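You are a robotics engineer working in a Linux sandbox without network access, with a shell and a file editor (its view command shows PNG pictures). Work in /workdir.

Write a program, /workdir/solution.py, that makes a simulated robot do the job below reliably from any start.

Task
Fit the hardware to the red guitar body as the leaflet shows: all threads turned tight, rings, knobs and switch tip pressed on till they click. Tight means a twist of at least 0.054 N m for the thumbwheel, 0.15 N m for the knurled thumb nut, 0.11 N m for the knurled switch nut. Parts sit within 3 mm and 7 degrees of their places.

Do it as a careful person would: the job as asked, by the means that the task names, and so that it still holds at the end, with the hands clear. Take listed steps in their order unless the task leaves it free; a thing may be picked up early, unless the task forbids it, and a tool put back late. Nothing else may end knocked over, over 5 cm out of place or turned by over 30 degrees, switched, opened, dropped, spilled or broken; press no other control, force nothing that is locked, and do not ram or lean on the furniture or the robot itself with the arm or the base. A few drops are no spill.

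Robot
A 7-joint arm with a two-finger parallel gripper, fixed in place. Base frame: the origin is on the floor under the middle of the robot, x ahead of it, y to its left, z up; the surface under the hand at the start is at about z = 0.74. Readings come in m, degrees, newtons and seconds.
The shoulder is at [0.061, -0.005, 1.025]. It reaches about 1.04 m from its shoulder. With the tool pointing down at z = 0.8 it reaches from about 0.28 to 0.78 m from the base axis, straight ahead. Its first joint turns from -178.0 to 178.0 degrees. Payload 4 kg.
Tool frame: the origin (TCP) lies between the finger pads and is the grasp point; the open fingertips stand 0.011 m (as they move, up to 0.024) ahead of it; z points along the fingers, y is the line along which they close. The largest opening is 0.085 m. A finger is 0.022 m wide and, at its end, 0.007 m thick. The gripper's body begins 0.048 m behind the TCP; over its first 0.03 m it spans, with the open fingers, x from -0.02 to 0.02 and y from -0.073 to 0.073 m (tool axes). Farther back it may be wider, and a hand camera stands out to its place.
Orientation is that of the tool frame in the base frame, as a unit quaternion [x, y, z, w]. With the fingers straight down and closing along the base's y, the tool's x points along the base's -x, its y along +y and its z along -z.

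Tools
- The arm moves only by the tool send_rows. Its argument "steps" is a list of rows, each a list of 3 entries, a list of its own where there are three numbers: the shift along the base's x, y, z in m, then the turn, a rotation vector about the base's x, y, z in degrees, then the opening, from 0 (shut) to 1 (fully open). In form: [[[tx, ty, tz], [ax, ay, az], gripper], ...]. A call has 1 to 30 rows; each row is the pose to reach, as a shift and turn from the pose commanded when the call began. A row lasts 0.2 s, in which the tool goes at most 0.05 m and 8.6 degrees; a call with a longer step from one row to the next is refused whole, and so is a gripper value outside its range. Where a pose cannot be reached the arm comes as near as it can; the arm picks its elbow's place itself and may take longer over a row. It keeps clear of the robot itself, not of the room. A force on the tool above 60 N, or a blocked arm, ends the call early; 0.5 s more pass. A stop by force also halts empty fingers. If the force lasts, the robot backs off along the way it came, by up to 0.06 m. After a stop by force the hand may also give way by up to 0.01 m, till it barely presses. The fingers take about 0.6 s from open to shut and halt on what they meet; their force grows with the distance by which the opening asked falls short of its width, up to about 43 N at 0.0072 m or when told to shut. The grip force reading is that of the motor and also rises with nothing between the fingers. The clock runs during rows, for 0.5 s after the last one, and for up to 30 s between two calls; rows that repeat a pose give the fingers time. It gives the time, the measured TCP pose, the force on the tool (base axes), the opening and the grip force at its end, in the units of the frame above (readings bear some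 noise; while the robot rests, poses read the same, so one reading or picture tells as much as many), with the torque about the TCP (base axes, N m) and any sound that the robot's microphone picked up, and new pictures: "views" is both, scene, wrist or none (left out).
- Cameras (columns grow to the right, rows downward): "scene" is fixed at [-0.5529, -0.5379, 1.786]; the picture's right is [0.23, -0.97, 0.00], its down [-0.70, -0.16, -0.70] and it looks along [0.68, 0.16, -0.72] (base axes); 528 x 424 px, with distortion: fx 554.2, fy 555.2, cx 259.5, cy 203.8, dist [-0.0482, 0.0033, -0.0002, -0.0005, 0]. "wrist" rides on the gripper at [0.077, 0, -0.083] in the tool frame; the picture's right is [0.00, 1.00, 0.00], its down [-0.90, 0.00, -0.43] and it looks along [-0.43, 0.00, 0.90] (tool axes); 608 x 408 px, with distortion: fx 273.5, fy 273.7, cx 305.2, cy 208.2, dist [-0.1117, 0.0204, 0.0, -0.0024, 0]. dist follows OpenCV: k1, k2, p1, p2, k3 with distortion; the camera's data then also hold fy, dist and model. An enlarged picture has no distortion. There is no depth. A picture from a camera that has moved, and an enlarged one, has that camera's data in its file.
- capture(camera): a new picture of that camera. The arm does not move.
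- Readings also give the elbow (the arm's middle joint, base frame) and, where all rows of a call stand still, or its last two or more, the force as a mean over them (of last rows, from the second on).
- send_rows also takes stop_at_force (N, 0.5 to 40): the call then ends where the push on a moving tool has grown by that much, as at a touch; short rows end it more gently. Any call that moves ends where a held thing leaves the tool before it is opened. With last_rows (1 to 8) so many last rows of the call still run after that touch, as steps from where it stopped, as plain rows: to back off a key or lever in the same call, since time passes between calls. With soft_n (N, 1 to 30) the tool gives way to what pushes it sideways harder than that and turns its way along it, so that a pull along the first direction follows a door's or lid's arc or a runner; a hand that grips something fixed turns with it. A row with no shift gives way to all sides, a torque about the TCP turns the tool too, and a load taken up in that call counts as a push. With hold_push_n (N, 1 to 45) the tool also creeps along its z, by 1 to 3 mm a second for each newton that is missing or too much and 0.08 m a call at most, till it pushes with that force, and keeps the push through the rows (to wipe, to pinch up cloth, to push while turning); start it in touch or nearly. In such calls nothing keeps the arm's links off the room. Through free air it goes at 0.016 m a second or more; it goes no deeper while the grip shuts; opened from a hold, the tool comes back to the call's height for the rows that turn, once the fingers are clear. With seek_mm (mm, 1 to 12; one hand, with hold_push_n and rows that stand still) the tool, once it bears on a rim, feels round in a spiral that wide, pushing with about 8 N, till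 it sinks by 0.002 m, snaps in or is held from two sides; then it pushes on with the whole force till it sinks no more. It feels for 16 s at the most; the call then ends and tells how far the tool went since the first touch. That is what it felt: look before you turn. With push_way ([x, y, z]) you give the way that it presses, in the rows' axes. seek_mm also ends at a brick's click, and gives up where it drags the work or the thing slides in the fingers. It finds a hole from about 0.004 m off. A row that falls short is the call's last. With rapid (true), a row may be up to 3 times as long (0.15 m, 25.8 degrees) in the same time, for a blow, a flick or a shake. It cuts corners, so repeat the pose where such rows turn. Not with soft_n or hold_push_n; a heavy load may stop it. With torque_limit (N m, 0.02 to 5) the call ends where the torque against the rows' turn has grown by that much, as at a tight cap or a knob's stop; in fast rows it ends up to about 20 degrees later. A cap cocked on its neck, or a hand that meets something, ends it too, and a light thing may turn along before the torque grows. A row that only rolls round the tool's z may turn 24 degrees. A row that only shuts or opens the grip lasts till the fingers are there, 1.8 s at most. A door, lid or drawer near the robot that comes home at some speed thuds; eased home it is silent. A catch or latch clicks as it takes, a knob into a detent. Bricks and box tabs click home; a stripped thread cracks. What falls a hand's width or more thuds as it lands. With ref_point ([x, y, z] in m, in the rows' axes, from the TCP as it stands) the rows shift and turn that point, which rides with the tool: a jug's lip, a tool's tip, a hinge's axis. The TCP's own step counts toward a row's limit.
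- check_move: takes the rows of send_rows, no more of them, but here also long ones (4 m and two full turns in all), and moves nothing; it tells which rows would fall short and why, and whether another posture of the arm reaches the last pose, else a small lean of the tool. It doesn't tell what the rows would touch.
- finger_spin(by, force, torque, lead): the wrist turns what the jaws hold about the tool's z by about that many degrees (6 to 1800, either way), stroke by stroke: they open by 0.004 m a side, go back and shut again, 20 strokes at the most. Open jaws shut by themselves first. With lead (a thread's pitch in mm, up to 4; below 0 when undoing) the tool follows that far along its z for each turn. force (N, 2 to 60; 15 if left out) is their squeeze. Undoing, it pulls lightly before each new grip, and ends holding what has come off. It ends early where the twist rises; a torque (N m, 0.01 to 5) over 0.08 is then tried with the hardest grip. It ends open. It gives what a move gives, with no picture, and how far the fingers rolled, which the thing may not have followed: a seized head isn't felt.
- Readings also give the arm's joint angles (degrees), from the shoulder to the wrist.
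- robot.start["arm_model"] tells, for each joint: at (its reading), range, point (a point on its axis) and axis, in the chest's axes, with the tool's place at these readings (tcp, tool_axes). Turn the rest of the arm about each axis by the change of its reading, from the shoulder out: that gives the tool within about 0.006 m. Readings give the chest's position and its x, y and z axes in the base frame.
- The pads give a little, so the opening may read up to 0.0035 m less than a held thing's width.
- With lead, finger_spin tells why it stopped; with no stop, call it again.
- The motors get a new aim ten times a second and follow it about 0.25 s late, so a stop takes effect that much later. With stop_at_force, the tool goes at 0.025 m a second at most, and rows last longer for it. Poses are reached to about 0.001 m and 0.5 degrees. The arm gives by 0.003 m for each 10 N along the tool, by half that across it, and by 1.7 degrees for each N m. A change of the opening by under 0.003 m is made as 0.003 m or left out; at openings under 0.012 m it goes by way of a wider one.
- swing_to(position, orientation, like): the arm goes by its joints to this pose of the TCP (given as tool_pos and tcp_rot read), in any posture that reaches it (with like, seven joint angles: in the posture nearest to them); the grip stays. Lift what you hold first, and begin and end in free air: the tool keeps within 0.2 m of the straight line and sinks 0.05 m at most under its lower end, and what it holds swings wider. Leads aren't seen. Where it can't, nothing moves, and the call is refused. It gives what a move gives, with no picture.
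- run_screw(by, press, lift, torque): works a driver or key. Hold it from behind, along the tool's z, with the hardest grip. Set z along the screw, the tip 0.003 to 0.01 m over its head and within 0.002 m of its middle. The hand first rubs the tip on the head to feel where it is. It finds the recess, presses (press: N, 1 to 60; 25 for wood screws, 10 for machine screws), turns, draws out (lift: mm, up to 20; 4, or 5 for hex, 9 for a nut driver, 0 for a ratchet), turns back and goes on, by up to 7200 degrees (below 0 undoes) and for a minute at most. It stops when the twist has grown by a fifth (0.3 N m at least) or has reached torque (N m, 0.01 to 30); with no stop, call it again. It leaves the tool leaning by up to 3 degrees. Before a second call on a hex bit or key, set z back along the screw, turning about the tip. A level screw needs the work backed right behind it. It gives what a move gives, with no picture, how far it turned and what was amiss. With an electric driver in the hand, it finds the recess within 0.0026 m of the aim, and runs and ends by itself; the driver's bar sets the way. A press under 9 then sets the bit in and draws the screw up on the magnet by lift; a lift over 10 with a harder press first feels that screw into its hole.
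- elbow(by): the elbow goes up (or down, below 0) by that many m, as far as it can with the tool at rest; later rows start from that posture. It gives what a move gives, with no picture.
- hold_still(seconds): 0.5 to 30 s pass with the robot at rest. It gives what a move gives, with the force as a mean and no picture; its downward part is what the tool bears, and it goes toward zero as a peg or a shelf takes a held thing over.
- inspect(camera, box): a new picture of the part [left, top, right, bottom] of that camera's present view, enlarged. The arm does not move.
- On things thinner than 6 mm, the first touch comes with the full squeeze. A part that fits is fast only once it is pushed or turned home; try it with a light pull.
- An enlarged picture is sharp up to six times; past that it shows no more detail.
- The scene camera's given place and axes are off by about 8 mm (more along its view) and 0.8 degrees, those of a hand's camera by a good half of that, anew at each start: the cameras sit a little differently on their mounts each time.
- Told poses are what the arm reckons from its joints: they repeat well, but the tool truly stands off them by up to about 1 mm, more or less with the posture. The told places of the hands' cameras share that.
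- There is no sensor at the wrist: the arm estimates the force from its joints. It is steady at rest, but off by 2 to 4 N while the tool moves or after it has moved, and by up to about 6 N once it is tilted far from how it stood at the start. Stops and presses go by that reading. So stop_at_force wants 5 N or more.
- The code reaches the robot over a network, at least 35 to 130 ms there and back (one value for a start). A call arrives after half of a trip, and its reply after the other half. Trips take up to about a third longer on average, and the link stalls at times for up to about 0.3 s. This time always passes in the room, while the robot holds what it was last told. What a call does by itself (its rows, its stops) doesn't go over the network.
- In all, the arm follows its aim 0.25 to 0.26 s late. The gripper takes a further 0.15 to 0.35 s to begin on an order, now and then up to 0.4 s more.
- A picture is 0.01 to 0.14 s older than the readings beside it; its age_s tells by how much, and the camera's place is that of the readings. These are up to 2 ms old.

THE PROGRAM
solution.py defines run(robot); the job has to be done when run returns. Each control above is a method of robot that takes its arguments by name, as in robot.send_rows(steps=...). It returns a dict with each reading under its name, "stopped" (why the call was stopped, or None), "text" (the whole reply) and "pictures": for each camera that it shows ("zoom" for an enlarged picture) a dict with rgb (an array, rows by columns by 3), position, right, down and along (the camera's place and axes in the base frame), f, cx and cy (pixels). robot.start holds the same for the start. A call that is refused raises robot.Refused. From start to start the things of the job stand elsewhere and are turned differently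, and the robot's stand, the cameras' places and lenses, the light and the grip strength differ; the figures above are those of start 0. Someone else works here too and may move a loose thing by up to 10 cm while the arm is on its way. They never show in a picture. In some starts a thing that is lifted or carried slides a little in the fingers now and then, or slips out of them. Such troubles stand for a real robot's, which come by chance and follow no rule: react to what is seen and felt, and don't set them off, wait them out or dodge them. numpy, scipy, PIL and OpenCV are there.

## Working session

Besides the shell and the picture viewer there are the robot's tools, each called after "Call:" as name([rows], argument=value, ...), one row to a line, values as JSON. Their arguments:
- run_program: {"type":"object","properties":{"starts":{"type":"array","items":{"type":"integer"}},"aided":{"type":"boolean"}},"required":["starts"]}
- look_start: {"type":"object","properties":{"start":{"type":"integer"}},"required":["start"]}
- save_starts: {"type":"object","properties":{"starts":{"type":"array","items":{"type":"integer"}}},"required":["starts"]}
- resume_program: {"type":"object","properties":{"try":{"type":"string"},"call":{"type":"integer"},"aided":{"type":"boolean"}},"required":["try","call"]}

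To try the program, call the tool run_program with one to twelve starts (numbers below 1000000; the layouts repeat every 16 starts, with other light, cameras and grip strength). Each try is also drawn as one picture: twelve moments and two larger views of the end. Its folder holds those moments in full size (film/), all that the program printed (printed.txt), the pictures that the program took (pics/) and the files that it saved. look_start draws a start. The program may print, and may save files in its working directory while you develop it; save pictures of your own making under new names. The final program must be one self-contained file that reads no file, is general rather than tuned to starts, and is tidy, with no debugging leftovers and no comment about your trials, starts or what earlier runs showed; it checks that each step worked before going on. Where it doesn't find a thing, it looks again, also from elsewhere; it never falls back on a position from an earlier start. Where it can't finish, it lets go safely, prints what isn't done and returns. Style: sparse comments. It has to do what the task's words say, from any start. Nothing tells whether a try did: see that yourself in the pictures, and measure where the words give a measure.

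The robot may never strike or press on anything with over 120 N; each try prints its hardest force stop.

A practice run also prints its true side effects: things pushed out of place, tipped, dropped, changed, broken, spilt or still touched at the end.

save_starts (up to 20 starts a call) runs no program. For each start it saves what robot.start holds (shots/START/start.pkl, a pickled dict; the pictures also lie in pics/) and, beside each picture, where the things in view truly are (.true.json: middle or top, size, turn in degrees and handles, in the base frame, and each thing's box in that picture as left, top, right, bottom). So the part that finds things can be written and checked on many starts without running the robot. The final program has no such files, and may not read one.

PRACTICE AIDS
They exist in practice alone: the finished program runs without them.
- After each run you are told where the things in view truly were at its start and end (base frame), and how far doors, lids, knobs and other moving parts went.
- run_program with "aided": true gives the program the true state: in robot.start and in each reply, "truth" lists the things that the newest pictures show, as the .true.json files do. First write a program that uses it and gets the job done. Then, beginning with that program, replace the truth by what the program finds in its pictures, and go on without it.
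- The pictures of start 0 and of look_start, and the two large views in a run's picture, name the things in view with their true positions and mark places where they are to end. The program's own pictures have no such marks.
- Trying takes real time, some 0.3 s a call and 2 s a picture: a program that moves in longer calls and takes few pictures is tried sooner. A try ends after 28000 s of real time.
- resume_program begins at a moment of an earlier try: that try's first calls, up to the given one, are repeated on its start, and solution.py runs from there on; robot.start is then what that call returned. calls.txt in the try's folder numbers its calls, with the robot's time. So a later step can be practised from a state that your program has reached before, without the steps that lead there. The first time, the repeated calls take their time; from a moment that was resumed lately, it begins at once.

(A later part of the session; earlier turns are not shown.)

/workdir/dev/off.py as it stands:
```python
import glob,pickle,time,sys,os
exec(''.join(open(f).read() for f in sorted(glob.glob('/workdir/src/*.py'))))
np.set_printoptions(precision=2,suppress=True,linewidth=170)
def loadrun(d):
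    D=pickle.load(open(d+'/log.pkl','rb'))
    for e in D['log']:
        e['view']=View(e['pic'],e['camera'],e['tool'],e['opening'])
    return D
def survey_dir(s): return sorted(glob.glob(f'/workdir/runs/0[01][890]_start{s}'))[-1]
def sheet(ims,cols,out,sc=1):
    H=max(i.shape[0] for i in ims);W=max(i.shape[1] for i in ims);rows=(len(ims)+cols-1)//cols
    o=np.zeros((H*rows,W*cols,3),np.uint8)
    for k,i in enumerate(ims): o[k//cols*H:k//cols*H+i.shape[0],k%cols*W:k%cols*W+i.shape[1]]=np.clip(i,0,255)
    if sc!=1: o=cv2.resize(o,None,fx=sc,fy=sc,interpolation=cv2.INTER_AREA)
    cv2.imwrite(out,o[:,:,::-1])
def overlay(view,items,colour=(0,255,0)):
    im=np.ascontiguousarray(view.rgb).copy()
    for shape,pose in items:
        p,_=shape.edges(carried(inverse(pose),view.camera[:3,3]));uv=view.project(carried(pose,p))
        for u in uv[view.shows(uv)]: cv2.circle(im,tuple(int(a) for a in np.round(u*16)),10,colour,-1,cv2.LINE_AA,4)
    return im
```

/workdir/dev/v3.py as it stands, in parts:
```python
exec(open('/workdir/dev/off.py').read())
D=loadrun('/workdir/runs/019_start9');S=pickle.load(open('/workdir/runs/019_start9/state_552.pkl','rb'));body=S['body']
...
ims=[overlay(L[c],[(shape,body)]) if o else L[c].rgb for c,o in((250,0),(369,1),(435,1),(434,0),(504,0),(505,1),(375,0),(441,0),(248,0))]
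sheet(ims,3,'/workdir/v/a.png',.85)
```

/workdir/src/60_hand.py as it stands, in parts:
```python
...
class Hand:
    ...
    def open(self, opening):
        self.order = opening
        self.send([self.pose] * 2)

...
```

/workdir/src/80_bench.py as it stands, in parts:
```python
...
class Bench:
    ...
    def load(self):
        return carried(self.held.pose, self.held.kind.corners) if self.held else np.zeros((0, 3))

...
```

```bash
cd /workdir && sed -n '1p;38,110p' runs/020_start7/printed.txt | cut -c1-250; grep -n "above 60\|60 N" runs/020_start*/printed.txt | cut -c1-200
```

```text
[('switch washer', 0.99), ('pad', 0.97), ('pad', 0.97), ('ring', 0.96), ('thumb nut', 0.95), ('pickguard', 0.94), ('knob', 0.94), ('thumb nut', 0.94), ('knob', 0.92), ('switch nut', 0.92), ('knob', 0.92), ('thumbwheel', 0.91), ('knob', 0.91), ('ring'
===== switch washer (129, 92)
 [106] watch [320.6  14.5   8.4] rot[0. 0. 0.] sup 0.99
 [108] watch FAILED sup [0.67, 0.41]
 [108] approach FAILED sup [0.67, 0.41]
Setback: the switch washer is not where it was.
 [112] scan [320.6  14.5   0. ] found [('switch washer', '[320.1  15.    1.1] rot[-0.  0. -0.]', 0.99)]
 [114] watch [320.9  14.6   8.4] rot[ 0.  0. -0.] sup 0.99
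 [116] watch FAILED sup [0.71, 0.48]
 [116] approach FAILED sup [0.71, 0.48]
Setback: the switch washer is not where it was.
 [120] scan [320.9  14.6   0. ] found [('switch washer', '[320.1  14.8   1.1] rot[-0.  0. -0.]', 0.99)]
 [122] watch [320.8  14.6   8.3] rot[ 0.  0. -0.] sup 0.99
 [124] watch [321.1  14.6   8.9] rot[-0.  -0.1  0. ] sup 0.76
 [126] watch [321.2  14.6   8.8] rot[ 0.1 -0.   0. ] sup 0.99
 [126] approach switch washer final=False cost=7.5 tilt=10 width=36 open=47 held=[-2.6 -0.  22.5]
   #128 send stop_a=8 p[319.8  13.1 -14.8] F[ 0.7  1.6 -0.9] w47.3 j7=8  
   #129 send stop_a=8 p[321.8  13.3 -14.5] F[-1.   1.6 -2. ] w47.3 j7=8  
 [132] grasp FAILED sup [0.95, 0.99]
Setback: the switch washer was not gripped.
 [136] scan [321.2  14.6   0. ] found [('switch washer', '[314.5  18.9   1.2] rot[-0. -0. -0.]', 0.83)]
 [138] watch [316.8  17.8  10. ] rot[-18.  -23.5  -0.4] sup 0.89
 [140] watch [317.5  17.9   9.5] rot[-16.6 -21.   -0.5] sup 0.97
 [142] watch [317.5  18.    9.3] rot[-16.7 -21.1  -0.5] sup 0.95
 [142] approach switch washer final=False cost=8.3 tilt=4 width=36 open=47 held=[-8.8 -0.  22.1]
   #144 send stop_a=8 p[311.4  22.7 -13.8] F[ 0.1  1.8 -0.1] w47.3 j7=92  
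 [146] grasp w=35.6 g=56
   #148 send stop_a=7 p[15.3 72.2 25.3] F[1.  1.4 0.8] w35.6 j7=62  
 [150] set_aside [15. 76. -0.] rot[ -0.   0. -45.]
 [152] watch [15.1 75.2 46.5] rot[  0.    0.1 -45. ] sup 0.92
 [154] watch [15.2 75.4 46.6] rot[  0.1  -0.  -45. ] sup 0.85
 [156] watch [15.4 75.3 46.6] rot[  0.1  -0.  -45. ] sup 0.94
 [156] approach switch washer final=True cost=0.8 tilt=0 width=36 open=47 held=[-0.  -0.  22.3]
   #158 send stop_a=8 p[15.3 75.8 22.9] F[ 0.7  2.6 -1.8] w48.3 j7=15  
 [161] grasp FAILED sup [0.89, 0.94]
Setback: the switch washer was not gripped.
 [165] scan [15.4 75.3  0. ] found [('switch washer', '[23.4 73.1 46.4] rot[-0.  0. -0.]', 0.94)]
 [167] watch [23.8 73.4 46.7] rot[ 0.1  0.1 -0. ] sup 0.93
 [169] watch [24.  73.5 46.9] rot[ 0.1 -0.   0. ] sup 0.87
 [171] watch [24.1 73.4 46.9] rot[ 0.1 -0.1  0. ] sup 0.93
 [171] approach switch washer final=True cost=0.6 tilt=0 width=36 open=47 held=[-0.  -0.  22.1]
   #173 send stop_a=8 p[23.7 73.1 22.9] F[-0.4  3.9 -0.3] w46.7 j7=17  
 [176] grasp FAILED sup [0.89, 0.93]
Setback: the switch washer was not gripped.
 [180] scan [24.1 73.4  0. ] found [('switch washer', '[34.5 70.9 46.4] rot[-0.  0. -0.]', 0.93)]
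 [182] watch [34.8 70.9 46.5] rot[ 0.1  0.2 -0. ] sup 0.93
 [184] watch [35.  71.2 46.6] rot[-0.4  0.1  0. ] sup 0.76
 [186] watch [35.3 71.1 47. ] rot[ 0.1 -0.   0. ] sup 0.94
 [186] approach switch washer final=True cost=0.6 tilt=0 width=36 open=47 held=[-0.  0. 22.]
   #188 send stop_a=8 p[35.4 71.1 23.3] F[-2.9  3.5 -2.9] w47.3 j7=18  
 [191] grasp FAILED sup [0.74, 0.94]
Setback: the switch washer was not gripped.
 [195] scan [35.3 71.1  0. ] found [('switch washer', '[39.7 71.2 46.4] rot[-0.  0. -0.]', 0.94)]
 [197] watch [40.2 71.3 46.5] rot[ 0.1  0.1 -0. ] sup 0.92
 [199] watch [40.3 71.4 46.6] rot[0.1 0.  0. ] sup 0.63
 [201] watch [40.5 71.3 46.8] rot[0.1 0.  0. ] sup 0.92
 [201] approach switch washer final=True cost=0.7 tilt=0 width=36 open=47 held=[-0.   0.  22.2]
   #203 send stop_a=8 p[40.4 71.2 22.8] F[ 0.5  1.7 -1.6] w47.3 j7=19  
 [206] grasp FAILED sup [0.77, 0.92]
Setback: the switch washer was not gripped.
 [210] scan [40.5 71.3  0. ] found [('switch washer', '[44.8 71.  46.4] rot[-0.  0. -0.]', 0.94)]
 [212] watch [45.1 70.7 46.8] rot[ 0.1  0.  -0. ] sup 0.94
 [214] watch [45.1 70.9 46.7] rot[ 2.  -0.1 -0. ] sup 0.62
 [216] watch [45.4 71.  46.7] rot[ 0.   0.1 -0. ] sup 0.95
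 [216] approach switch washer final=True cost=0.7 tilt=0 width=36 open=47 held=[-0.   0.  22.2]
   #218 send stop_a=8 p[45.  71.1 23.4] F[0.2 0.2 0.9] w47.3 j7=19  
   #219 send stop_a=8 p[45.9 71.1 22.7] F[ 1.   3.1 -2.4] w47.3 j7=20  
   #220 send  p[46.3 71.6 26.1] F[ 2.3  2.4 -0.4] w17.3 j7=19 row 1: the force on the tool passed its limit at 60 N (the readings ar {'stops so far': '1, the hardest at 60 N'}
   #221 send  p[46.1 71.3 25.4] F[1.3 2.5 1. ] w29.7 j7=19  {'stops so far': '1, the hardest at 60 N'}
   #222 send  p[47.1 71.  55.2] F[-1.1  2.8 -2. ] w29.7 j7=18  {'stops so far': '1, the hardest at 60 N'}
 [222] grasp FAILED sup [0.74, 0.95]
Setback: the switch washer was not gripped.
   #223 send  p[46.7 70.8 85.5] F[-3.4  2.2 -1.6] w29.7 j7=18  {'stops so far': '1, the hardest at 60 N'}
Traceback (most recent call last):
runs/020_start3/printed.txt:178:   #476 fing by=360 force=15 torque=0.25 lead=0.05 p[-134.3  -41.6   45.5] F[-1.5 -0.9  0.2] w0.0 j7=90 the force on the tool passed its limit at 60 N (the readings are
runs/020_start3/printed.txt:179:   #477 send  p[-135.   -41.9   80.6] F[-1.3 -0.9 -0.2] w27.9 j7=92  {'stops so far': '1, the hardest at 60 N'}
runs/020_start3/printed.txt:180:   #478 elbo by=0.2 p[-134.7  -41.7   80.7] F[-1.  -0.4  0.8] w27.9 j7=121  {'out of reach, approached as far as the arm can': 'row 1', 'stops so far': '1, the hardest 
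runs/020_start3/printed.txt:182:   #479 send  p[-134.2  -42.1  110.4] F[-1.7 -0.6 -0.2] w27.9 j7=123  {'stops so far': '1, the hardest at 60 N'}
runs/020_start3/printed.txt:183:   #480 send  p[-134.   -41.8   56.5] F[-0.9 -2.9 -1.2] w27.9 j7=80  {'stops so far': '1, the hardest at 60 N'}
runs/020_start3/printed.txt:184:   #481 send  p[-133.3  -41.7   43.5] F[-1.1 -1.6 -0.7] w27.9 j7=80  {'stops so far': '1, the hardest at 60 N'}
runs/020_start3/printed.txt:185:   #482 send  p[-133.3  -41.7   43.6] F[-1.2 -1.6 -0.7] w27.9 j7=80  {'stops so far': '1, the hardest at 60 N'}
runs/020_start3/printed.txt:186:   #483 send stop_a=7 p[-134.4  -41.2   40.6] F[-0.9  0.6 -0.4] w27.9 j7=80 row 8: touch {'stops so far': '1, the hardest at 60 N'}
runs/020_start3/printed.txt:187:   #484 send  p[-133.1  -42.3   41.9] F[ 0.1 -0.6  0.6] w27.9 j7=80  {'stops so far': '1, the hardest at 60 N'}
runs/020_start3/printed.txt:188:   #485 send  p[-133.4  -41.7   42.8] F[-2.6 -0.7 -0.7] w27.9 j7=127  {'stops so far': '1, the hardest at 60 N'}
runs/020_start3/printed.txt:189:   #486 send  p[-133.4  -41.7   42.9] F[-2.6 -0.6 -0.7] w27.9 j7=127  {'stops so far': '1, the hardest at 60 N'}
runs/020_start3/printed.txt:190:   #487 send  p[-133.   -41.6   43. ] F[-0.3 -0.4 -0.6] w27.9 j7=97  {'stops so far': '1, the hardest at 60 N'}
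runs/020_start3/printed.txt:191:   #488 send  p[-133.3  -41.5   43.3] F[-1.1 -1.4  0.3] w27.9 j7=96  {'stops so far': '1, the hardest at 60 N'}
runs/020_start3/printed.txt:192:   #489 send  p[-133.1  -41.5   42.6] F[-1.2  0.3  1.6] w27.9 j7=98  {'stops so far': '1, the hardest at 60 N'}
runs/020_start3/printed.txt:193:   #490 send  p[-133.6  -42.5   42.9] F[-2.6 -0.5  0.3] w27.9 j7=96  {'stops so far': '1, the hardest at 60 N'}
runs/020_start3/printed.txt:194:   #491 send  p[-133.2  -42.5   42.4] F[-1.1  1.  -0.5] w27.9 j7=97  {'stops so far': '1, the hardest at 60 N'}
runs/020_start3/printed.txt:195:   #492 send  p[-132.9  -41.8   42.6] F[-2.9 -1.7 -0.1] w27.9 j7=97  {'stops so far': '1, the hardest at 60 N'}
runs/020_start3/printed.txt:196:   #493 send  p[-133.1  -41.7   42.2] F[-1.6 -0.5 -0.2] w27.9 j7=97  {'stops so far': '1, the hardest at 60 N'}
runs/020_start3/printed.txt:197:   #494 send  p[-134.3  -42.4   42.1] F[-2.   0.3 -0.5] w27.9 j7=97  {'stops so far': '1, the hardest at 60 N'}
runs/020_start3/printed.txt:198:   #495 send  p[-133.3  -42.1   42.2] F[-0.9  0.7 -1. ] w27.9 j7=96  {'stops so far': '1, the hardest at 60 N'}
runs/020_start3/printed.txt:199:   #496 fing by=360 force=15 torque=0.25 lead=0.05 p[-133.8  -42.2   44.9] F[-0.4 -0.7  0.1] w0.0 j7=97 the jaws are shut, and hold nothing {'stops so far': '1, the har
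runs/020_start3/printed.txt:200:   #497 send  p[-133.6  -42.    41.9] F[-0.8  0.8 -0.2] w27.9 j7=97  {'stops so far': '1, the hardest at 60 N'}
runs/020_start3/printed.txt:201:   #498 send  p[-133.1  -41.7   41.8] F[-1.  -0.5  0.2] w27.9 j7=97  {'stops so far': '1, the hardest at 60 N'}
runs/020_start3/printed.txt:202:   #499 fing by=360 force=15 torque=0.25 lead=0.05 p[-133.3  -41.6   44.7] F[-0.8 -0.9  1. ] w0.0 j7=97 the jaws are shut, and hold nothing {'stops so far': '1, the har
runs/020_start3/printed.txt:203:   #500 send  p[-133.3  -42.2   41.7] F[-2.4 -1.4  0.9] w27.9 j7=97  {'stops so far': '1, the hardest at 60 N'}
runs/020_start3/printed.txt:204:   #501 send  p[-133.9  -41.7   41.7] F[-2.2 -1.2  1.8] w27.9 j7=97  {'stops so far': '1, the hardest at 60 N'}
runs/020_start3/printed.txt:205:   #502 fing by=360 force=15 torque=0.25 lead=0.05 p[-134.   -41.7   44.9] F[-1.4 -0.8  1.8] w0.0 j7=97 the jaws are shut, and hold nothing {'stops so far': '1, the har
runs/020_start3/printed.txt:206:   #503 send  p[-133.5  -42.4   41.7] F[-2.1 -0.2  0.9] w27.9 j7=97  {'stops so far': '1, the hardest at 60 N'}
runs/020_start3/printed.txt:207:   #504 send  p[-133.5  -42.4   41.7] F[-2.1 -0.3  0.8] w27.9 j7=97  {'stops so far': '1, the hardest at 60 N'}
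runs/020_start3/printed.txt:208:   #505 fing by=360 force=15 torque=0.25 lead=0.05 p[-133.8  -42.2   45. ] F[-1.6 -0.3 -0.5] w0.0 j7=97 the jaws are shut, and hold nothing {'stops so far': '1, the har
runs/020_start3/printed.txt:209:   #506 send  p[-133.2  -41.4   41.8] F[-2.   0.1  1.2] w27.9 j7=97  {'stops so far': '1, the hardest at 60 N'}
runs/020_start3/printed.txt:210:   #507 send  p[-134.   -41.8   41.9] F[-1.7 -0.2  1.1] w27.9 j7=97  {'stops so far': '1, the hardest at 60 N'}
runs/020_start3/printed.txt:211:   #508 fing by=360 force=15 torque=0.25 lead=0.05 p[-133.8  -42.2   45. ] F[-1.1 -0.3 -0.3] w0.0 j7=97 the grip shut on nothing {'stops so far': '1, the hardest at 60 
runs/020_start3/printed.txt:212:   #509 send  p[-133.8  -42.4   42. ] F[-1.6  0.2 -0.3] w27.9 j7=97  {'stops so far': '1, the hardest at 60 N'}
runs/020_start3/printed.txt:213:   #510 send  p[-133.3  -41.2   41.1] F[-1.6  0.2  0.2] w27.9 j7=97  {'stops so far': '1, the hardest at 60 N'}
runs/020_start3/printed.txt:214:   #511 fing by=360 force=15 torque=0.25 lead=0.05 p[-134.1  -41.6   41.4] F[-0.3 -0.7  1. ] w31.2 j7=84 the twist at the wrist rose to the torque asked for {'stops so 
runs/020_start3/printed.txt:215:   #512 send  p[-134.1  -41.6   41.5] F[-0.3 -0.7  0.9] w27.2 j7=84  {'stops so far': '1, the hardest at 60 N'}
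runs/020_start3/printed.txt:216:   #513 send  p[-132.6  -42.2   42.6] F[-1.5  0.1  0.8] w27.2 j7=84  {'stops so far': '1, the hardest at 60 N'}
runs/020_start3/printed.txt:217:   #514 fing by=360 force=15 torque=0.25 lead=0.05 p[-133.1  -41.5   44.9] F[-0.5 -0.1  1.2] w0.0 j7=84 the jaws are shut, and hold nothing {'stops so far': '1, the har
runs/020_start3/printed.txt:218:   #515 send  p[-134.1  -41.9   41.8] F[-1.4  0.1  1. ] w27.9 j7=84  {'stops so far': '1, the hardest at 60 N'}
runs/020_start3/printed.txt:219:   #516 send  p[-133.5  -42.8   42. ] F[-2.  -0.5  1. ] w27.9 j7=84  {'stops so far': '1, the hardest at 60 N'}
runs/020_start3/printed.txt:220:   #517 fing by=360 force=15 torque=0.25 lead=0.05 p[-133.3  -42.7   44.9] F[-2.6  0.   0.1] w0.0 j7=84 the jaws are shut, and hold nothing {'stops so far': '1, the har
runs/020_start3/printed.txt:221:   #518 send  p[-133.9  -42.7   79.9] F[-1.7  0.1  0.6] w27.9 j7=87  {'stops so far': '1, the hardest at 60 N'}
runs/020_start3/printed.txt:222:   #519 elbo by=0.2 p[-134.1  -42.5   79.7] F[-0.9 -1.1 -0.4] w27.9 j7=123  {'out of reach, approached as far as the arm can': 'row 1', 'stops so far': '1, the hardest 
runs/020_start3/printed.txt:224:   #520 send  p[-133.7  -42.6  110. ] F[-1.3 -0.3 -0.7] w27.9 j7=124  {'stops so far': '1, the hardest at 60 N'}
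runs/020_start3/printed.txt:225:   #521 send  p[-133.8  -41.5   56.3] F[-3.5 -0.3  1.3] w27.9 j7=86  {'stops so far': '1, the hardest at 60 N'}
runs/020_start3/printed.txt:226:   #522 send  p[-133.5  -42.2   42.6] F[-1.4 -1.3  0.3] w27.9 j7=86  {'stops so far': '1, the hardest at 60 N'}
runs/020_start3/printed.txt:227:   #523 send  p[-133.2  -42.1   43.9] F[-1.1 -0.1 -0.3] w27.9 j7=86  {'stops so far': '1, the hardest at 60 N'}
runs/020_start3/printed.txt:228:   #524 send stop_a=7 p[-133.3  -41.8   40.4] F[-1.6 -0.5  1.8] w27.9 j7=86 row 9: touch {'stops so far': '1, the hardest at 60 N'}
runs/020_start3/printed.txt:229:   #525 send  p[-134.5  -42.    42.1] F[-2.2 -0.6 -0.1] w27.9 j7=86  {'stops so far': '1, the hardest at 60 N'}
runs/020_start3/printed.txt:230:   #526 send  p[-133.8  -41.8   42.2] F[-1.9  0.7  0.7] w27.9 j7=128  {'stops so far': '1, the hardest at 60 N'}
runs/020_start3/printed.txt:231:   #527 send  p[-133.8  -41.8   42.3] F[-1.9  0.6  0.8] w27.9 j7=128  {'stops so far': '1, the hardest at 60 N'}
runs/020_start3/printed.txt:232:   #528 send  p[-132.8  -42.1   42.6] F[-3.2 -0.2  1.1] w27.9 j7=91  {'stops so far': '1, the hardest at 60 N'}
runs/020_start3/printed.txt:233:   #529 send  p[-133.2  -42.    43. ] F[-1.6 -0.6  0.2] w27.9 j7=92  {'stops so far': '1, the hardest at 60 N'}
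runs/020_start3/printed.txt:234:   #530 send  p[-133.1  -41.8   42.6] F[-2.2  1.2 -0.2] w27.9 j7=92  {'stops so far': '1, the hardest at 60 N'}
runs/020_start3/printed.txt:235:   #531 send  p[-132.8  -41.6   42.3] F[-0.9 -0.5  0.9] w27.9 j7=91  {'stops so far': '1, the hardest at 60 N'}
runs/020_start3/printed.txt:236:   #532 send  p[-132.5  -41.7   42.3] F[-2.1 -0.9  0.5] w27.9 j7=92  {'stops so far': '1, the hardest at 60 N'}
runs/020_start3/printed.txt:237:   #533 send  p[-133.1  -42.2   42.5] F[-0.7  0.1  0.9] w27.9 j7=91  {'stops so far': '1, the hardest at 60 N'}
runs/020_start3/printed.txt:238:   #534 send  p[-133.1  -42.    42.5] F[-1.1 -0.1  0.4] w27.9 j7=93  {'stops so far': '1, the hardest at 60 N'}
runs/020_start3/printed.txt:239:   #535 send  p[-133.8  -42.    41.5] F[-1.3 -2.3  0.4] w27.9 j7=93  {'stops so far': '1, the hardest at 60 N'}
runs/020_start3/printed.txt:240:   #536 send  p[-133.8  -42.    41.5] F[-1.3 -2.3  0.4] w27.9 j7=93  {'stops so far': '1, the hardest at 60 N'}
runs/020_start3/printed.txt:241:   #537 fing by=360 force=15 torque=0.25 lead=0.05 p[-134.3  -41.5   44.9] F[-0.5 -1.7  0.2] w0.0 j7=85 the grip shut on nothing {'stops so far': '1, the hardest at 60 
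runs/020_start3/printed.txt:242:   #538 send  p[-133.8  -42.4   42. ] F[-0.1 -1.9  1.2] w27.9 j7=85  {'stops so far': '1, the hardest at 60 N'}
runs/020_start3/printed.txt:243:   #539 send  p[-134.4  -41.5   40.6] F[-0.7 -0.8  1. ] w27.9 j7=85  {'stops so far': '1, the hardest at 60 N'}
runs/020_start3/printed.txt:244:   #540 fing by=360 force=15 torque=0.25 lead=0.05 p[-134.   -41.5   41. ] F[-0.2  0.4  0.4] w29.3 j7=84 the twist at the wrist rose to the torque asked for {'stops so 
runs/020_start3/printed.txt:245:   #541 send  p[-133.6  -42.    41.8] F[-1.2  0.3  0.7] w29.3 j7=84  {'stops so far': '1, the hardest at 60 N'}
runs/020_start3/printed.txt:246:   #542 send  p[-133.7  -41.9   41.8] F[-1.6  0.2  1.8] w29.3 j7=84  {'stops so far': '1, the hardest at 60 N'}
runs/020_start3/printed.txt:247:   #543 fing by=360 force=15 torque=0.25 lead=0.05 p[-134.7  -40.3   46.8] F[-1.2 -0.5  0.3] w0.0 j7=84 the grip shut on nothing {'stops so far': '1, the hardest at 60 
runs/020_start3/printed.txt:248:   #544 send  p[-132.8  -42.7   42.1] F[-2.4  0.5  2.1] w27.9 j7=84  {'stops so far': '1, the hardest at 60 N'}
runs/020_start3/printed.txt:249:   #545 send  p[-133.9  -41.    41.3] F[-1.4  0.2  1.9] w27.9 j7=84  {'stops so far': '1, the hardest at 60 N'}
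runs/020_start3/printed.txt:250:   #546 fing by=360 force=15 torque=0.25 lead=0.05 p[-134.1  -41.5   41.3] F[-0.8 -0.5  1.7] w30.0 j7=83 the twist at the wrist rose to the torque asked for {'stops so 
runs/020_start3/printed.txt:251:   #547 send  p[-133.4  -42.6   41.5] F[-0.5 -0.9  1.6] w26.8 j7=83  {'stops so far': '1, the hardest at 60 N'}
runs/020_start3/printed.txt:252:   #548 send  p[-134.   -41.2   41.5] F[-2.6  0.3  1.2] w26.8 j7=84  {'stops so far': '1, the hardest at 60 N'}
runs/020_start3/printed.txt:253:   #549 fing by=360 force=15 torque=0.25 lead=0.05 p[-133.3  -40.7   47.4] F[-1.7 -0.6  0.4] w0.0 j7=84 the grip shut on nothing {'stops so far': '1, the hardest at 60 
runs/020_start3/printed.txt:254:   #550 send  p[-134.   -41.9   41.7] F[-1.2 -1.2  0.7] w27.9 j7=83  {'stops so far': '1, the hardest at 60 N'}
runs/020_start3/printed.txt:255:   #551 send  p[-133.3  -41.7   40.8] F[-1.7 -1.9  1.7] w27.9 j7=83  {'stops so far': '1, the hardest at 60 N'}
runs/020_start3/printed.txt:256:   #552 fing by=360 force=15 torque=0.25 lead=0.05 p[-133.1  -41.2   41. ] F[-1.8  0.2  0.8] w29.3 j7=82 the twist at the wrist rose to the torque asked for {'stops so 
runs/020_start3/printed.txt:257:   #553 send  p[-133.9  -41.7   42.1] F[-0.8 -0.9  0.8] w29.3 j7=82  {'stops so far': '1, the hardest at 60 N'}
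runs/020_start3/printed.txt:258:   #554 send  p[-133.6  -42.5   40.8] F[-0.7 -1.   1.1] w29.3 j7=81  {'stops so far': '1, the hardest at 60 N'}
runs/020_start3/printed.txt:259:   #555 fing by=360 force=15 torque=0.25 lead=0.05 p[-134.7  -42.5   41.2] F[-0.6 -0.5  0.8] w29.6 j7=81 the twist at the wrist rose to the torque asked for {'stops so 
runs/020_start3/printed.txt:260:   #556 send  p[-134.3  -42.    76.5] F[-1.4  0.8 -0.3] w29.6 j7=84  {'stops so far': '1, the hardest at 60 N'}
runs/020_start3/printed.txt:261:   #557 elbo by=0.2 p[-134.4  -42.    76.3] F[-1.3  0.5  1.5] w29.6 j7=111  {'out of reach, approached as far as the arm can': 'row 1', 'stops so far': '1, the hardest 
runs/020_start3/printed.txt:265:   #559 send  p[-287.2 -129.2   22.8] F[-2.1  0.   1.4] w48.5 j7=-2  {'stops so far': '1, the hardest at 60 N'}
runs/020_start3/printed.txt:268:   #561 send  p[-287.2 -129.5    7. ] F[-0.1 -0.2  1.2] w48.5 j7=-1  {'stops so far': '1, the hardest at 60 N'}
runs/020_start3/printed.txt:269:   #562 send stop_a=8 p[-286.4 -130.1  -21.4] F[-1.1 -1.   1.6] w48.5 j7=-1  {'stops so far': '1, the hardest at 60 N'}
runs/020_start3/printed.txt:270:   #563 send stop_a=8 p[-287.3 -128.9  -21.3] F[-1.9 -0.9  0.8] w48.5 j7=-0  {'stops so far': '1, the hardest at 60 N'}
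runs/020_start3/printed.txt:271:   #564 send  p[-287.3 -128.8  -21.1] F[-1.9 -0.8  0.8] w35.5 j7=-0  {'stops so far': '1, the hardest at 60 N'}
runs/020_start3/printed.txt:272:   #565 send  p[-287.6 -128.9   -5.2] F[-1.6  0.2  0.1] w35.5 j7=-1  {'stops so far': '1, the hardest at 60 N'}
runs/020_start3/printed.txt:274:   #566 send  p[-81.3 -29.   43.6] F[-2.7  2.3 11.4] w35.9 j7=15  {'stops so far': '1, the hardest at 60 N'}
runs/020_start3/printed.txt:277:   #569 send  p[-47.1  -0.9  33.3] F[-2.2 -0.1  0.6] w35.9 j7=18  {'stops so far': '1, the hardest at 60 N'}
runs/020_start3/printed.txt:278:   #570 send  p[-47.4  -0.7  27.8] F[-1.8 -0.5  0.9] w35.9 j7=18  {'stops so far': '1, the hardest at 60 N'}
runs/020_start3/printed.txt:279:   #571 send  p[-47.5  -0.6  25.8] F[-1.  -0.9  0.4] w35.9 j7=18  {'stops so far': '1, the hardest at 60 N'}
runs/020_start3/printed.txt:280:   #572 send stop_a=7 p[-47.1  -0.5  23.3] F[ 0.  -0.7  0.8] w35.9 j7=18  {'stops so far': '1, the hardest at 60 N'}
runs/020_start3/printed.txt:282:   #573 send  p[-47.3  -0.5  23.3] F[-0.1 -0.7  0.9] w42.4 j7=18  {'stops so far': '1, the hardest at 60 N'}
runs/020_start3/printed.txt:283:   #574 send  p[-46.9  -0.8  53.9] F[-2.4 -1.3  0.9] w42.4 j7=17  {'stops so far': '1, the hardest at 60 N'}
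runs/020_start3/printed.txt:286:   #576 send  p[-47.4  -0.   83.9] F[-2.7  0.   0.8] w42.4 j7=17  {'stops so far': '1, the hardest at 60 N'}
runs/020_start3/printed.txt:287:   #577 send  p[-47.2 -23.  199.4] F[-0.5 -0.5 -1.6] w84.7 j7=8  {'stops so far': '1, the hardest at 60 N'}
runs/020_start3/printed.txt:289:   #580 send  p[ 252.5 -146.5   23.7] F[-1.   0.1 -0.4] w48.8 j7=55  {'stops so far': '1, the hardest at 60 N'}
runs/020_start3/printed.txt:292:   #582 send  p[ 252.2 -146.1    6.2] F[ 0.  -0.7  0.5] w48.8 j7=55  {'stops so far': '1, the hardest at 60 N'}
runs/020_start3/printed.txt:293:   #583 send stop_a=8 p[ 252.8 -145.1  -20.9] F[-0.9  0.8  1.7] w48.8 j7=56  {'stops so far': '1, the hardest at 60 N'}
runs/020_start3/printed.txt:294:   #584 send stop_a=8 p[ 252.5 -146.1  -21.3] F[-0.6 -0.3  0.5] w48.8 j7=56  {'stops so far': '1, the hardest at 60 N'}
runs/020_start3/printed.txt:295:   #585 send  p[ 252.4 -146.2  -21.3] F[-0.8 -0.4  0.8] w35.5 j7=56  {'stops so far': '1, the hardest at 60 N'}
runs/020_start3/printed.txt:296:   #586 send  p[ 252.4 -146.6   -5.1] F[-2.1 -0.7  1.6] w35.5 j7=56  {'stops so far': '1, the hardest at 60 N'}
runs/020_start3/printed.txt:298:   #587 send  p[-81.7 -29.6  43.6] F[-2.8 -0.3 12.2] w35.5 j7=19  {'stops so far': '1, the hardest at 60 N'}
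runs/020_start3/printed.txt:301:   #590 send  p[-44.8  -1.7  32.1] F[-0.4 -0.6  2. ] w35.5 j7=22  {'stops so far': '1, the hardest at 60 N'}
runs/020_start3/printed.txt:302:   #591 send  p[-45.5  -1.3  26.9] F[-1.  -0.1  0.5] w35.5 j7=23  {'stops so far': '1, the hardest at 60 N'}
runs/020_start3/printed.txt:303:   #592 send  p[-45.4  -1.4  26.8] F[-0.9 -0.4  0. ] w35.5 j7=23  {'stops so far': '1, the hardest at 60 N'}
runs/020_start3/printed.txt:304:   #593 send stop_a=7 p[-45.2  -1.1  38.3] F[-1.6  0.1 -0.9] w35.5 j7=23  {'stops so far': '1, the hardest at 60 N'}
runs/020_start3/printed.txt:306:   #594 send  p[-45.2  -1.1  38.3] F[-1.6  0.2 -0.8] w42.4 j7=23  {'stops so far': '1, the hardest at 60 N'}
runs/020_start3/printed.txt:307:   #595 send  p[-44.7  -1.1  68.8] F[-1.8 -1.2  1.7] w42.4 j7=22  {'stops so far': '1, the hardest at 60 N'}
runs/020_start3/printed.txt:310:   #597 send  p[-44.9  -1.3  99. ] F[-2.1 -0.8  1.1] w42.4 j7=21  {'stops so far': '1, the hardest at 60 N'}
runs/020_start3/printed.txt:311:   #598 send  p[-47.1 -22.2 199.5] F[-0.9  0.5  0.3] w84.7 j7=10  {'stops so far': '1, the hardest at 60 N'}
runs/020_start3/printed.txt:313:   #601 send  p[-137.  -110.1  200.4] F[-2.9  0.   0.5] w84.7 j7=0  {'stops so far': '1, the hardest at 60 N'}
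runs/020_start3/printed.txt:315:   #604 send  p[-137.2   79.   200.1] F[-2.5 -0.2 -0.7] w84.7 j7=11  {'stops so far': '1, the hardest at 60 N'}
runs/020_start3/printed.txt:317:   #607 send  p[  72.5 -109.9  200.3] F[ 0.9 -0.2  0.2] w84.7 j7=8  {'stops so far': '1, the hardest at 60 N'}
runs/020_start3/printed.txt:319:   #610 send  p[ 75.3  79.7 199.8] F[ 0.2 -0.7  0.3] w84.7 j7=16  {'stops so far': '1, the hardest at 60 N'}
runs/020_start3/printed.txt:321:   #613 send  p[-347.3 -106.7  200.7] F[-1.2 -1.5 -0.1] w84.7 j7=3  {'stops so far': '1, the hardest at 60 N'}
runs/020_start3/printed.txt:323:   #616 send  p[-349.9   81.2  200.2] F[-1.8 -0.5 -0.3] w84.7 j7=7  {'stops so far': '1, the hardest at 60 N'}
runs/020_start3/printed.txt:325:   #619 send  p[152.4 -64.1 200. ] F[-0.4  0.   0.3] w84.7 j7=15  {'stops so far': '1, the hardest at 60 N'}
runs/020_start3/printed.txt:326:   #620 send  p[ 295.7 -105.3  200.3] F[-0.2 -1.   0.1] w84.7 j7=20  {'stops so far': '1, the hardest at 60 N'}
runs/020_start3/printed.txt:328:   #623 send  p[299.   81.7 200. ] F[-0.2  0.3  0.8] w84.7 j7=16  {'stops so far': '1, the hardest at 60 N'}
runs/020_start3/printed.txt:330:   #626 send  p[-207.1  214.8  200.7] F[ 0.2 -1.2 -0.1] w84.7 j7=8  {'stops so far': '1, the hardest at 60 N'}
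runs/020_start3/printed.txt:331:   #627 send  p[-351.5  249.6  199.8] F[-1.   0.   1.5] w84.7 j7=7  {'stops so far': '1, the hardest at 60 N'}
runs/020_start3/printed.txt:333:   #630 send  p[167.6 235.7 197.2] F[-1.7 -0.8  0.3] w84.7 j7=12  {'stops so far': '1, the hardest at 60 N'}
runs/020_start3/printed.txt:334:   #631 send  p[291.  232.  197.7] F[-1.1 -0.7 -0.9] w84.7 j7=6  {'stops so far': '1, the hardest at 60 N'}
runs/020_start3/printed.txt:336:   #634 send  p[-27.4  -8.9 200.4] F[-2.  -0.3  0.1] w84.7 j7=96  {'stops so far': '1, the hardest at 60 N'}
runs/020_start3/printed.txt:338:   #637 send  p[-119.6  -93.9  200.4] F[-2.  -0.1  1.3] w84.7 j7=102  {'stops so far': '1, the hardest at 60 N'}
runs/020_start3/printed.txt:340:   #640 send  p[-118.9   95.4  200. ] F[-2.7  1.3  0. ] w84.7 j7=89  {'stops so far': '1, the hardest at 60 N'}
runs/020_start3/printed.txt:342:   #643 send  p[  95.6 -103.8  200.5] F[-2.7 -0.8 -0.3] w84.7 j7=102  {'stops so far': '1, the hardest at 60 N'}
runs/020_start3/printed.txt:344:   #646 send  p[ 97.2  88.3 200. ] F[-2.4 -0.3  0.8] w84.7 j7=90  {'stops so far': '1, the hardest at 60 N'}
runs/020_start3/printed.txt:346:   #649 send  p[-340.4  -83.5  200.8] F[-2.5  0.8  2. ] w84.7 j7=92  {'stops so far': '1, the hardest at 60 N'}
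runs/020_start3/printed.txt:348:   #652 send  p[-339.3  103.3  199.4] F[-1.9 -0.4  2.3] w84.7 j7=83  {'stops so far': '1, the hardest at 60 N'}
runs/020_start3/printed.txt:350:   #655 send  p[155.7 -55.9 199.9] F[-1.5 -2.1  0.9] w84.7 j7=96  {'stops so far': '1, the hardest at 60 N'}
runs/020_start3/printed.txt:351:   #656 send  p[ 319.7 -108.4  200.2] F[-0.4 -0.4 -0.6] w84.7 j7=95  {'stops so far': '1, the hardest at 60 N'}
runs/020_start3/printed.txt:353:   #659 send  p[334.7  66.1 197.3] F[-0.5 -1.4 -0.7] w84.7 j7=84  {'stops so far': '1, the hardest at 60 N'}
runs/020_start3/printed.txt:355:   #662 send  p[-158.9  203.2  198. ] F[-2.7 -0.1  0.5] w84.7 j7=68  {'stops so far': '1, the hardest at 60 N'}
runs/020_start3/printed.txt:356:   #663 send  p[-322.8  249.4  197.2] F[-2.1 -0.2 -0.2] w84.7 j7=55  {'stops so far': '1, the hardest at 60 N'}
runs/020_start3/printed.txt:358:   #666 send  p[194.7 215.1 193.7] F[-1.  -0.2  0.5] w84.7 j7=58  {'stops so far': '1, the hardest at 60 N'}
runs/020_start3/printed.txt:359:   #667 send  p[318.4 207.7 192.8] F[-2.  -0.3 -0.8] w84.7 j7=50  {'stops so far': '1, the hardest at 60 N'}
runs/020_start3/printed.txt:361:   #670 send  p[-65.8  -7.8 200.4] F[-1.7 -0.9 -0.1] w84.7 j7=-66  {'stops so far': '1, the hardest at 60 N'}
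runs/020_start3/printed.txt:363:   #673 send  p[-158.9  -99.6  199.9] F[-1.4 -1.9  0.3] w84.7 j7=-76  {'stops so far': '1, the hardest at 60 N'}
runs/020_start3/printed.txt:365:   #676 send  p[-158.2   90.4  200.3] F[-0.1 -0.4  0.6] w84.7 j7=-64  {'stops so far': '1, the hardest at 60 N'}
runs/020_start3/printed.txt:367:   #679 send  p[ 59.3 -90.2 200.2] F[-1.8 -1.2 -0.2] w84.7 j7=-66  {'stops so far': '1, the hardest at 60 N'}
runs/020_start3/printed.txt:369:   #682 send  p[ 59.   97.2 199.8] F[-1.4 -1.3  0.4] w84.7 j7=-63  {'stops so far': '1, the hardest at 60 N'}
runs/020_start3/printed.txt:371:   #685 send  p[-371.8 -107.   200.7] F[-1.   0.5 -1.4] w84.7 j7=-74  {'stops so far': '1, the hardest at 60 N'}
runs/020_start3/printed.txt:372:   #686 send  p[-371.2 -107.8  200.1] F[-0.8 -0.6 -0.3] w84.7 j7=-73  {'stops so far': '1, the hardest at 60 N'}
runs/020_start3/printed.txt:374:   #689 send  p[-373.4   84.6  200.1] F[-1.8  0.1  0.6] w84.7 j7=-66  {'stops so far': '1, the hardest at 60 N'}
runs/020_start3/printed.txt:376:   #692 send  p[124.2 -40.5 199.6] F[-0.5 -1.1  0.8] w84.7 j7=-60  {'stops so far': '1, the hardest at 60 N'}
runs/020_start3/printed.txt:377:   #693 send  p[290.2 -81.8 200.5] F[-1.2 -1.8  1.8] w84.7 j7=-60  {'stops so far': '1, the hardest at 60 N'}
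runs/020_start3/printed.txt:379:   #696 send  p[289.8 103.5 199.9] F[-0.9 -2.9  1.8] w84.7 j7=-69  {'stops so far': '1, the hardest at 60 N'}
runs/020_start3/printed.txt:381:   #699 send  p[-219.1  217.6  199.9] F[-0.9 -0.9  0.4] w84.7 j7=-38  {'stops so far': '1, the hardest at 60 N'}
runs/020_start3/printed.txt:382:   #700 send  p[-363.9  248.7  200.9] F[-0.1 -0.9  0.1] w84.7 j7=-34  {'stops so far': '1, the hardest at 60 N'}
runs/020_start3/printed.txt:384:   #703 send  p[-68.1  40.9 197.5] F[-0.3 -0.6 -0.4] w84.7 j7=-25  {'stops so far': '1, the hardest at 60 N'}
runs/020_start3/printed.txt:385:   #704 send  p[276.8 173.7 192.9] F[ 0.3 -1.8  0.3] w84.7 j7=-28  {'stops so far': '1, the hardest at 60 N'}
runs/020_start3/printed.txt:386:   #705 send  p[254.  241.  192.3] F[ 0.1 -1.5 -1.1] w84.7 j7=-38  {'stops so far': '1, the hardest at 60 N'}
runs/020_start7/printed.txt:104:   #220 send  p[46.3 71.6 26.1] F[ 2.3  2.4 -0.4] w17.3 j7=19 row 1: the force on the tool passed its limit at 60 N (the readings ar {'stops so far': '1, the hardest at
runs/020_start7/printed.txt:105:   #221 send  p[46.1 71.3 25.4] F[1.3 2.5 1. ] w29.7 j7=19  {'stops so far': '1, the hardest at 60 N'}
runs/020_start7/printed.txt:106:   #222 send  p[47.1 71.  55.2] F[-1.1  2.8 -2. ] w29.7 j7=18  {'stops so far': '1, the hardest at 60 N'}
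runs/020_start7/printed.txt:109:   #223 send  p[46.7 70.8 85.5] F[-3.4  2.2 -1.6] w29.7 j7=18  {'stops so far': '1, the hardest at 60 N'}
```

```bash
cd /workdir && cat > dev/show.py <<'E'
# usage: show.py cols scale run:call ...   -> v/a.png
exec(open('/workdir/dev/off.py').read())
cols,sc=int(sys.argv[1]),float(sys.argv[2]);ims=[];C={}
for a in sys.argv[3:]:
    r,cs=a.split(':');d=glob.glob(f'/workdir/runs/{r}')[0]
    if d not in C: C[d]={e['call']:e for e in pickle.load(open(d+'/log.pkl','rb'))['log']}
    for c in cs.split(','):
        c=int(c) if c!='last' else max(C[d]);k=min(C[d],key=lambda x:abs(x-c));im=np.ascontiguousarray(C[d][k]['pic']['rgb']).copy()
        cv2.putText(im,f'{r} {k}',(4,16),0,.55,(0,255,0),2);ims.append(im)
sheet(ims,cols,'/workdir/v/a.png',sc)
E
python3 dev/show.py 3 0.7 020_start3:567,575,596 020_start7:106,108,116
```

```text
(no output)
```

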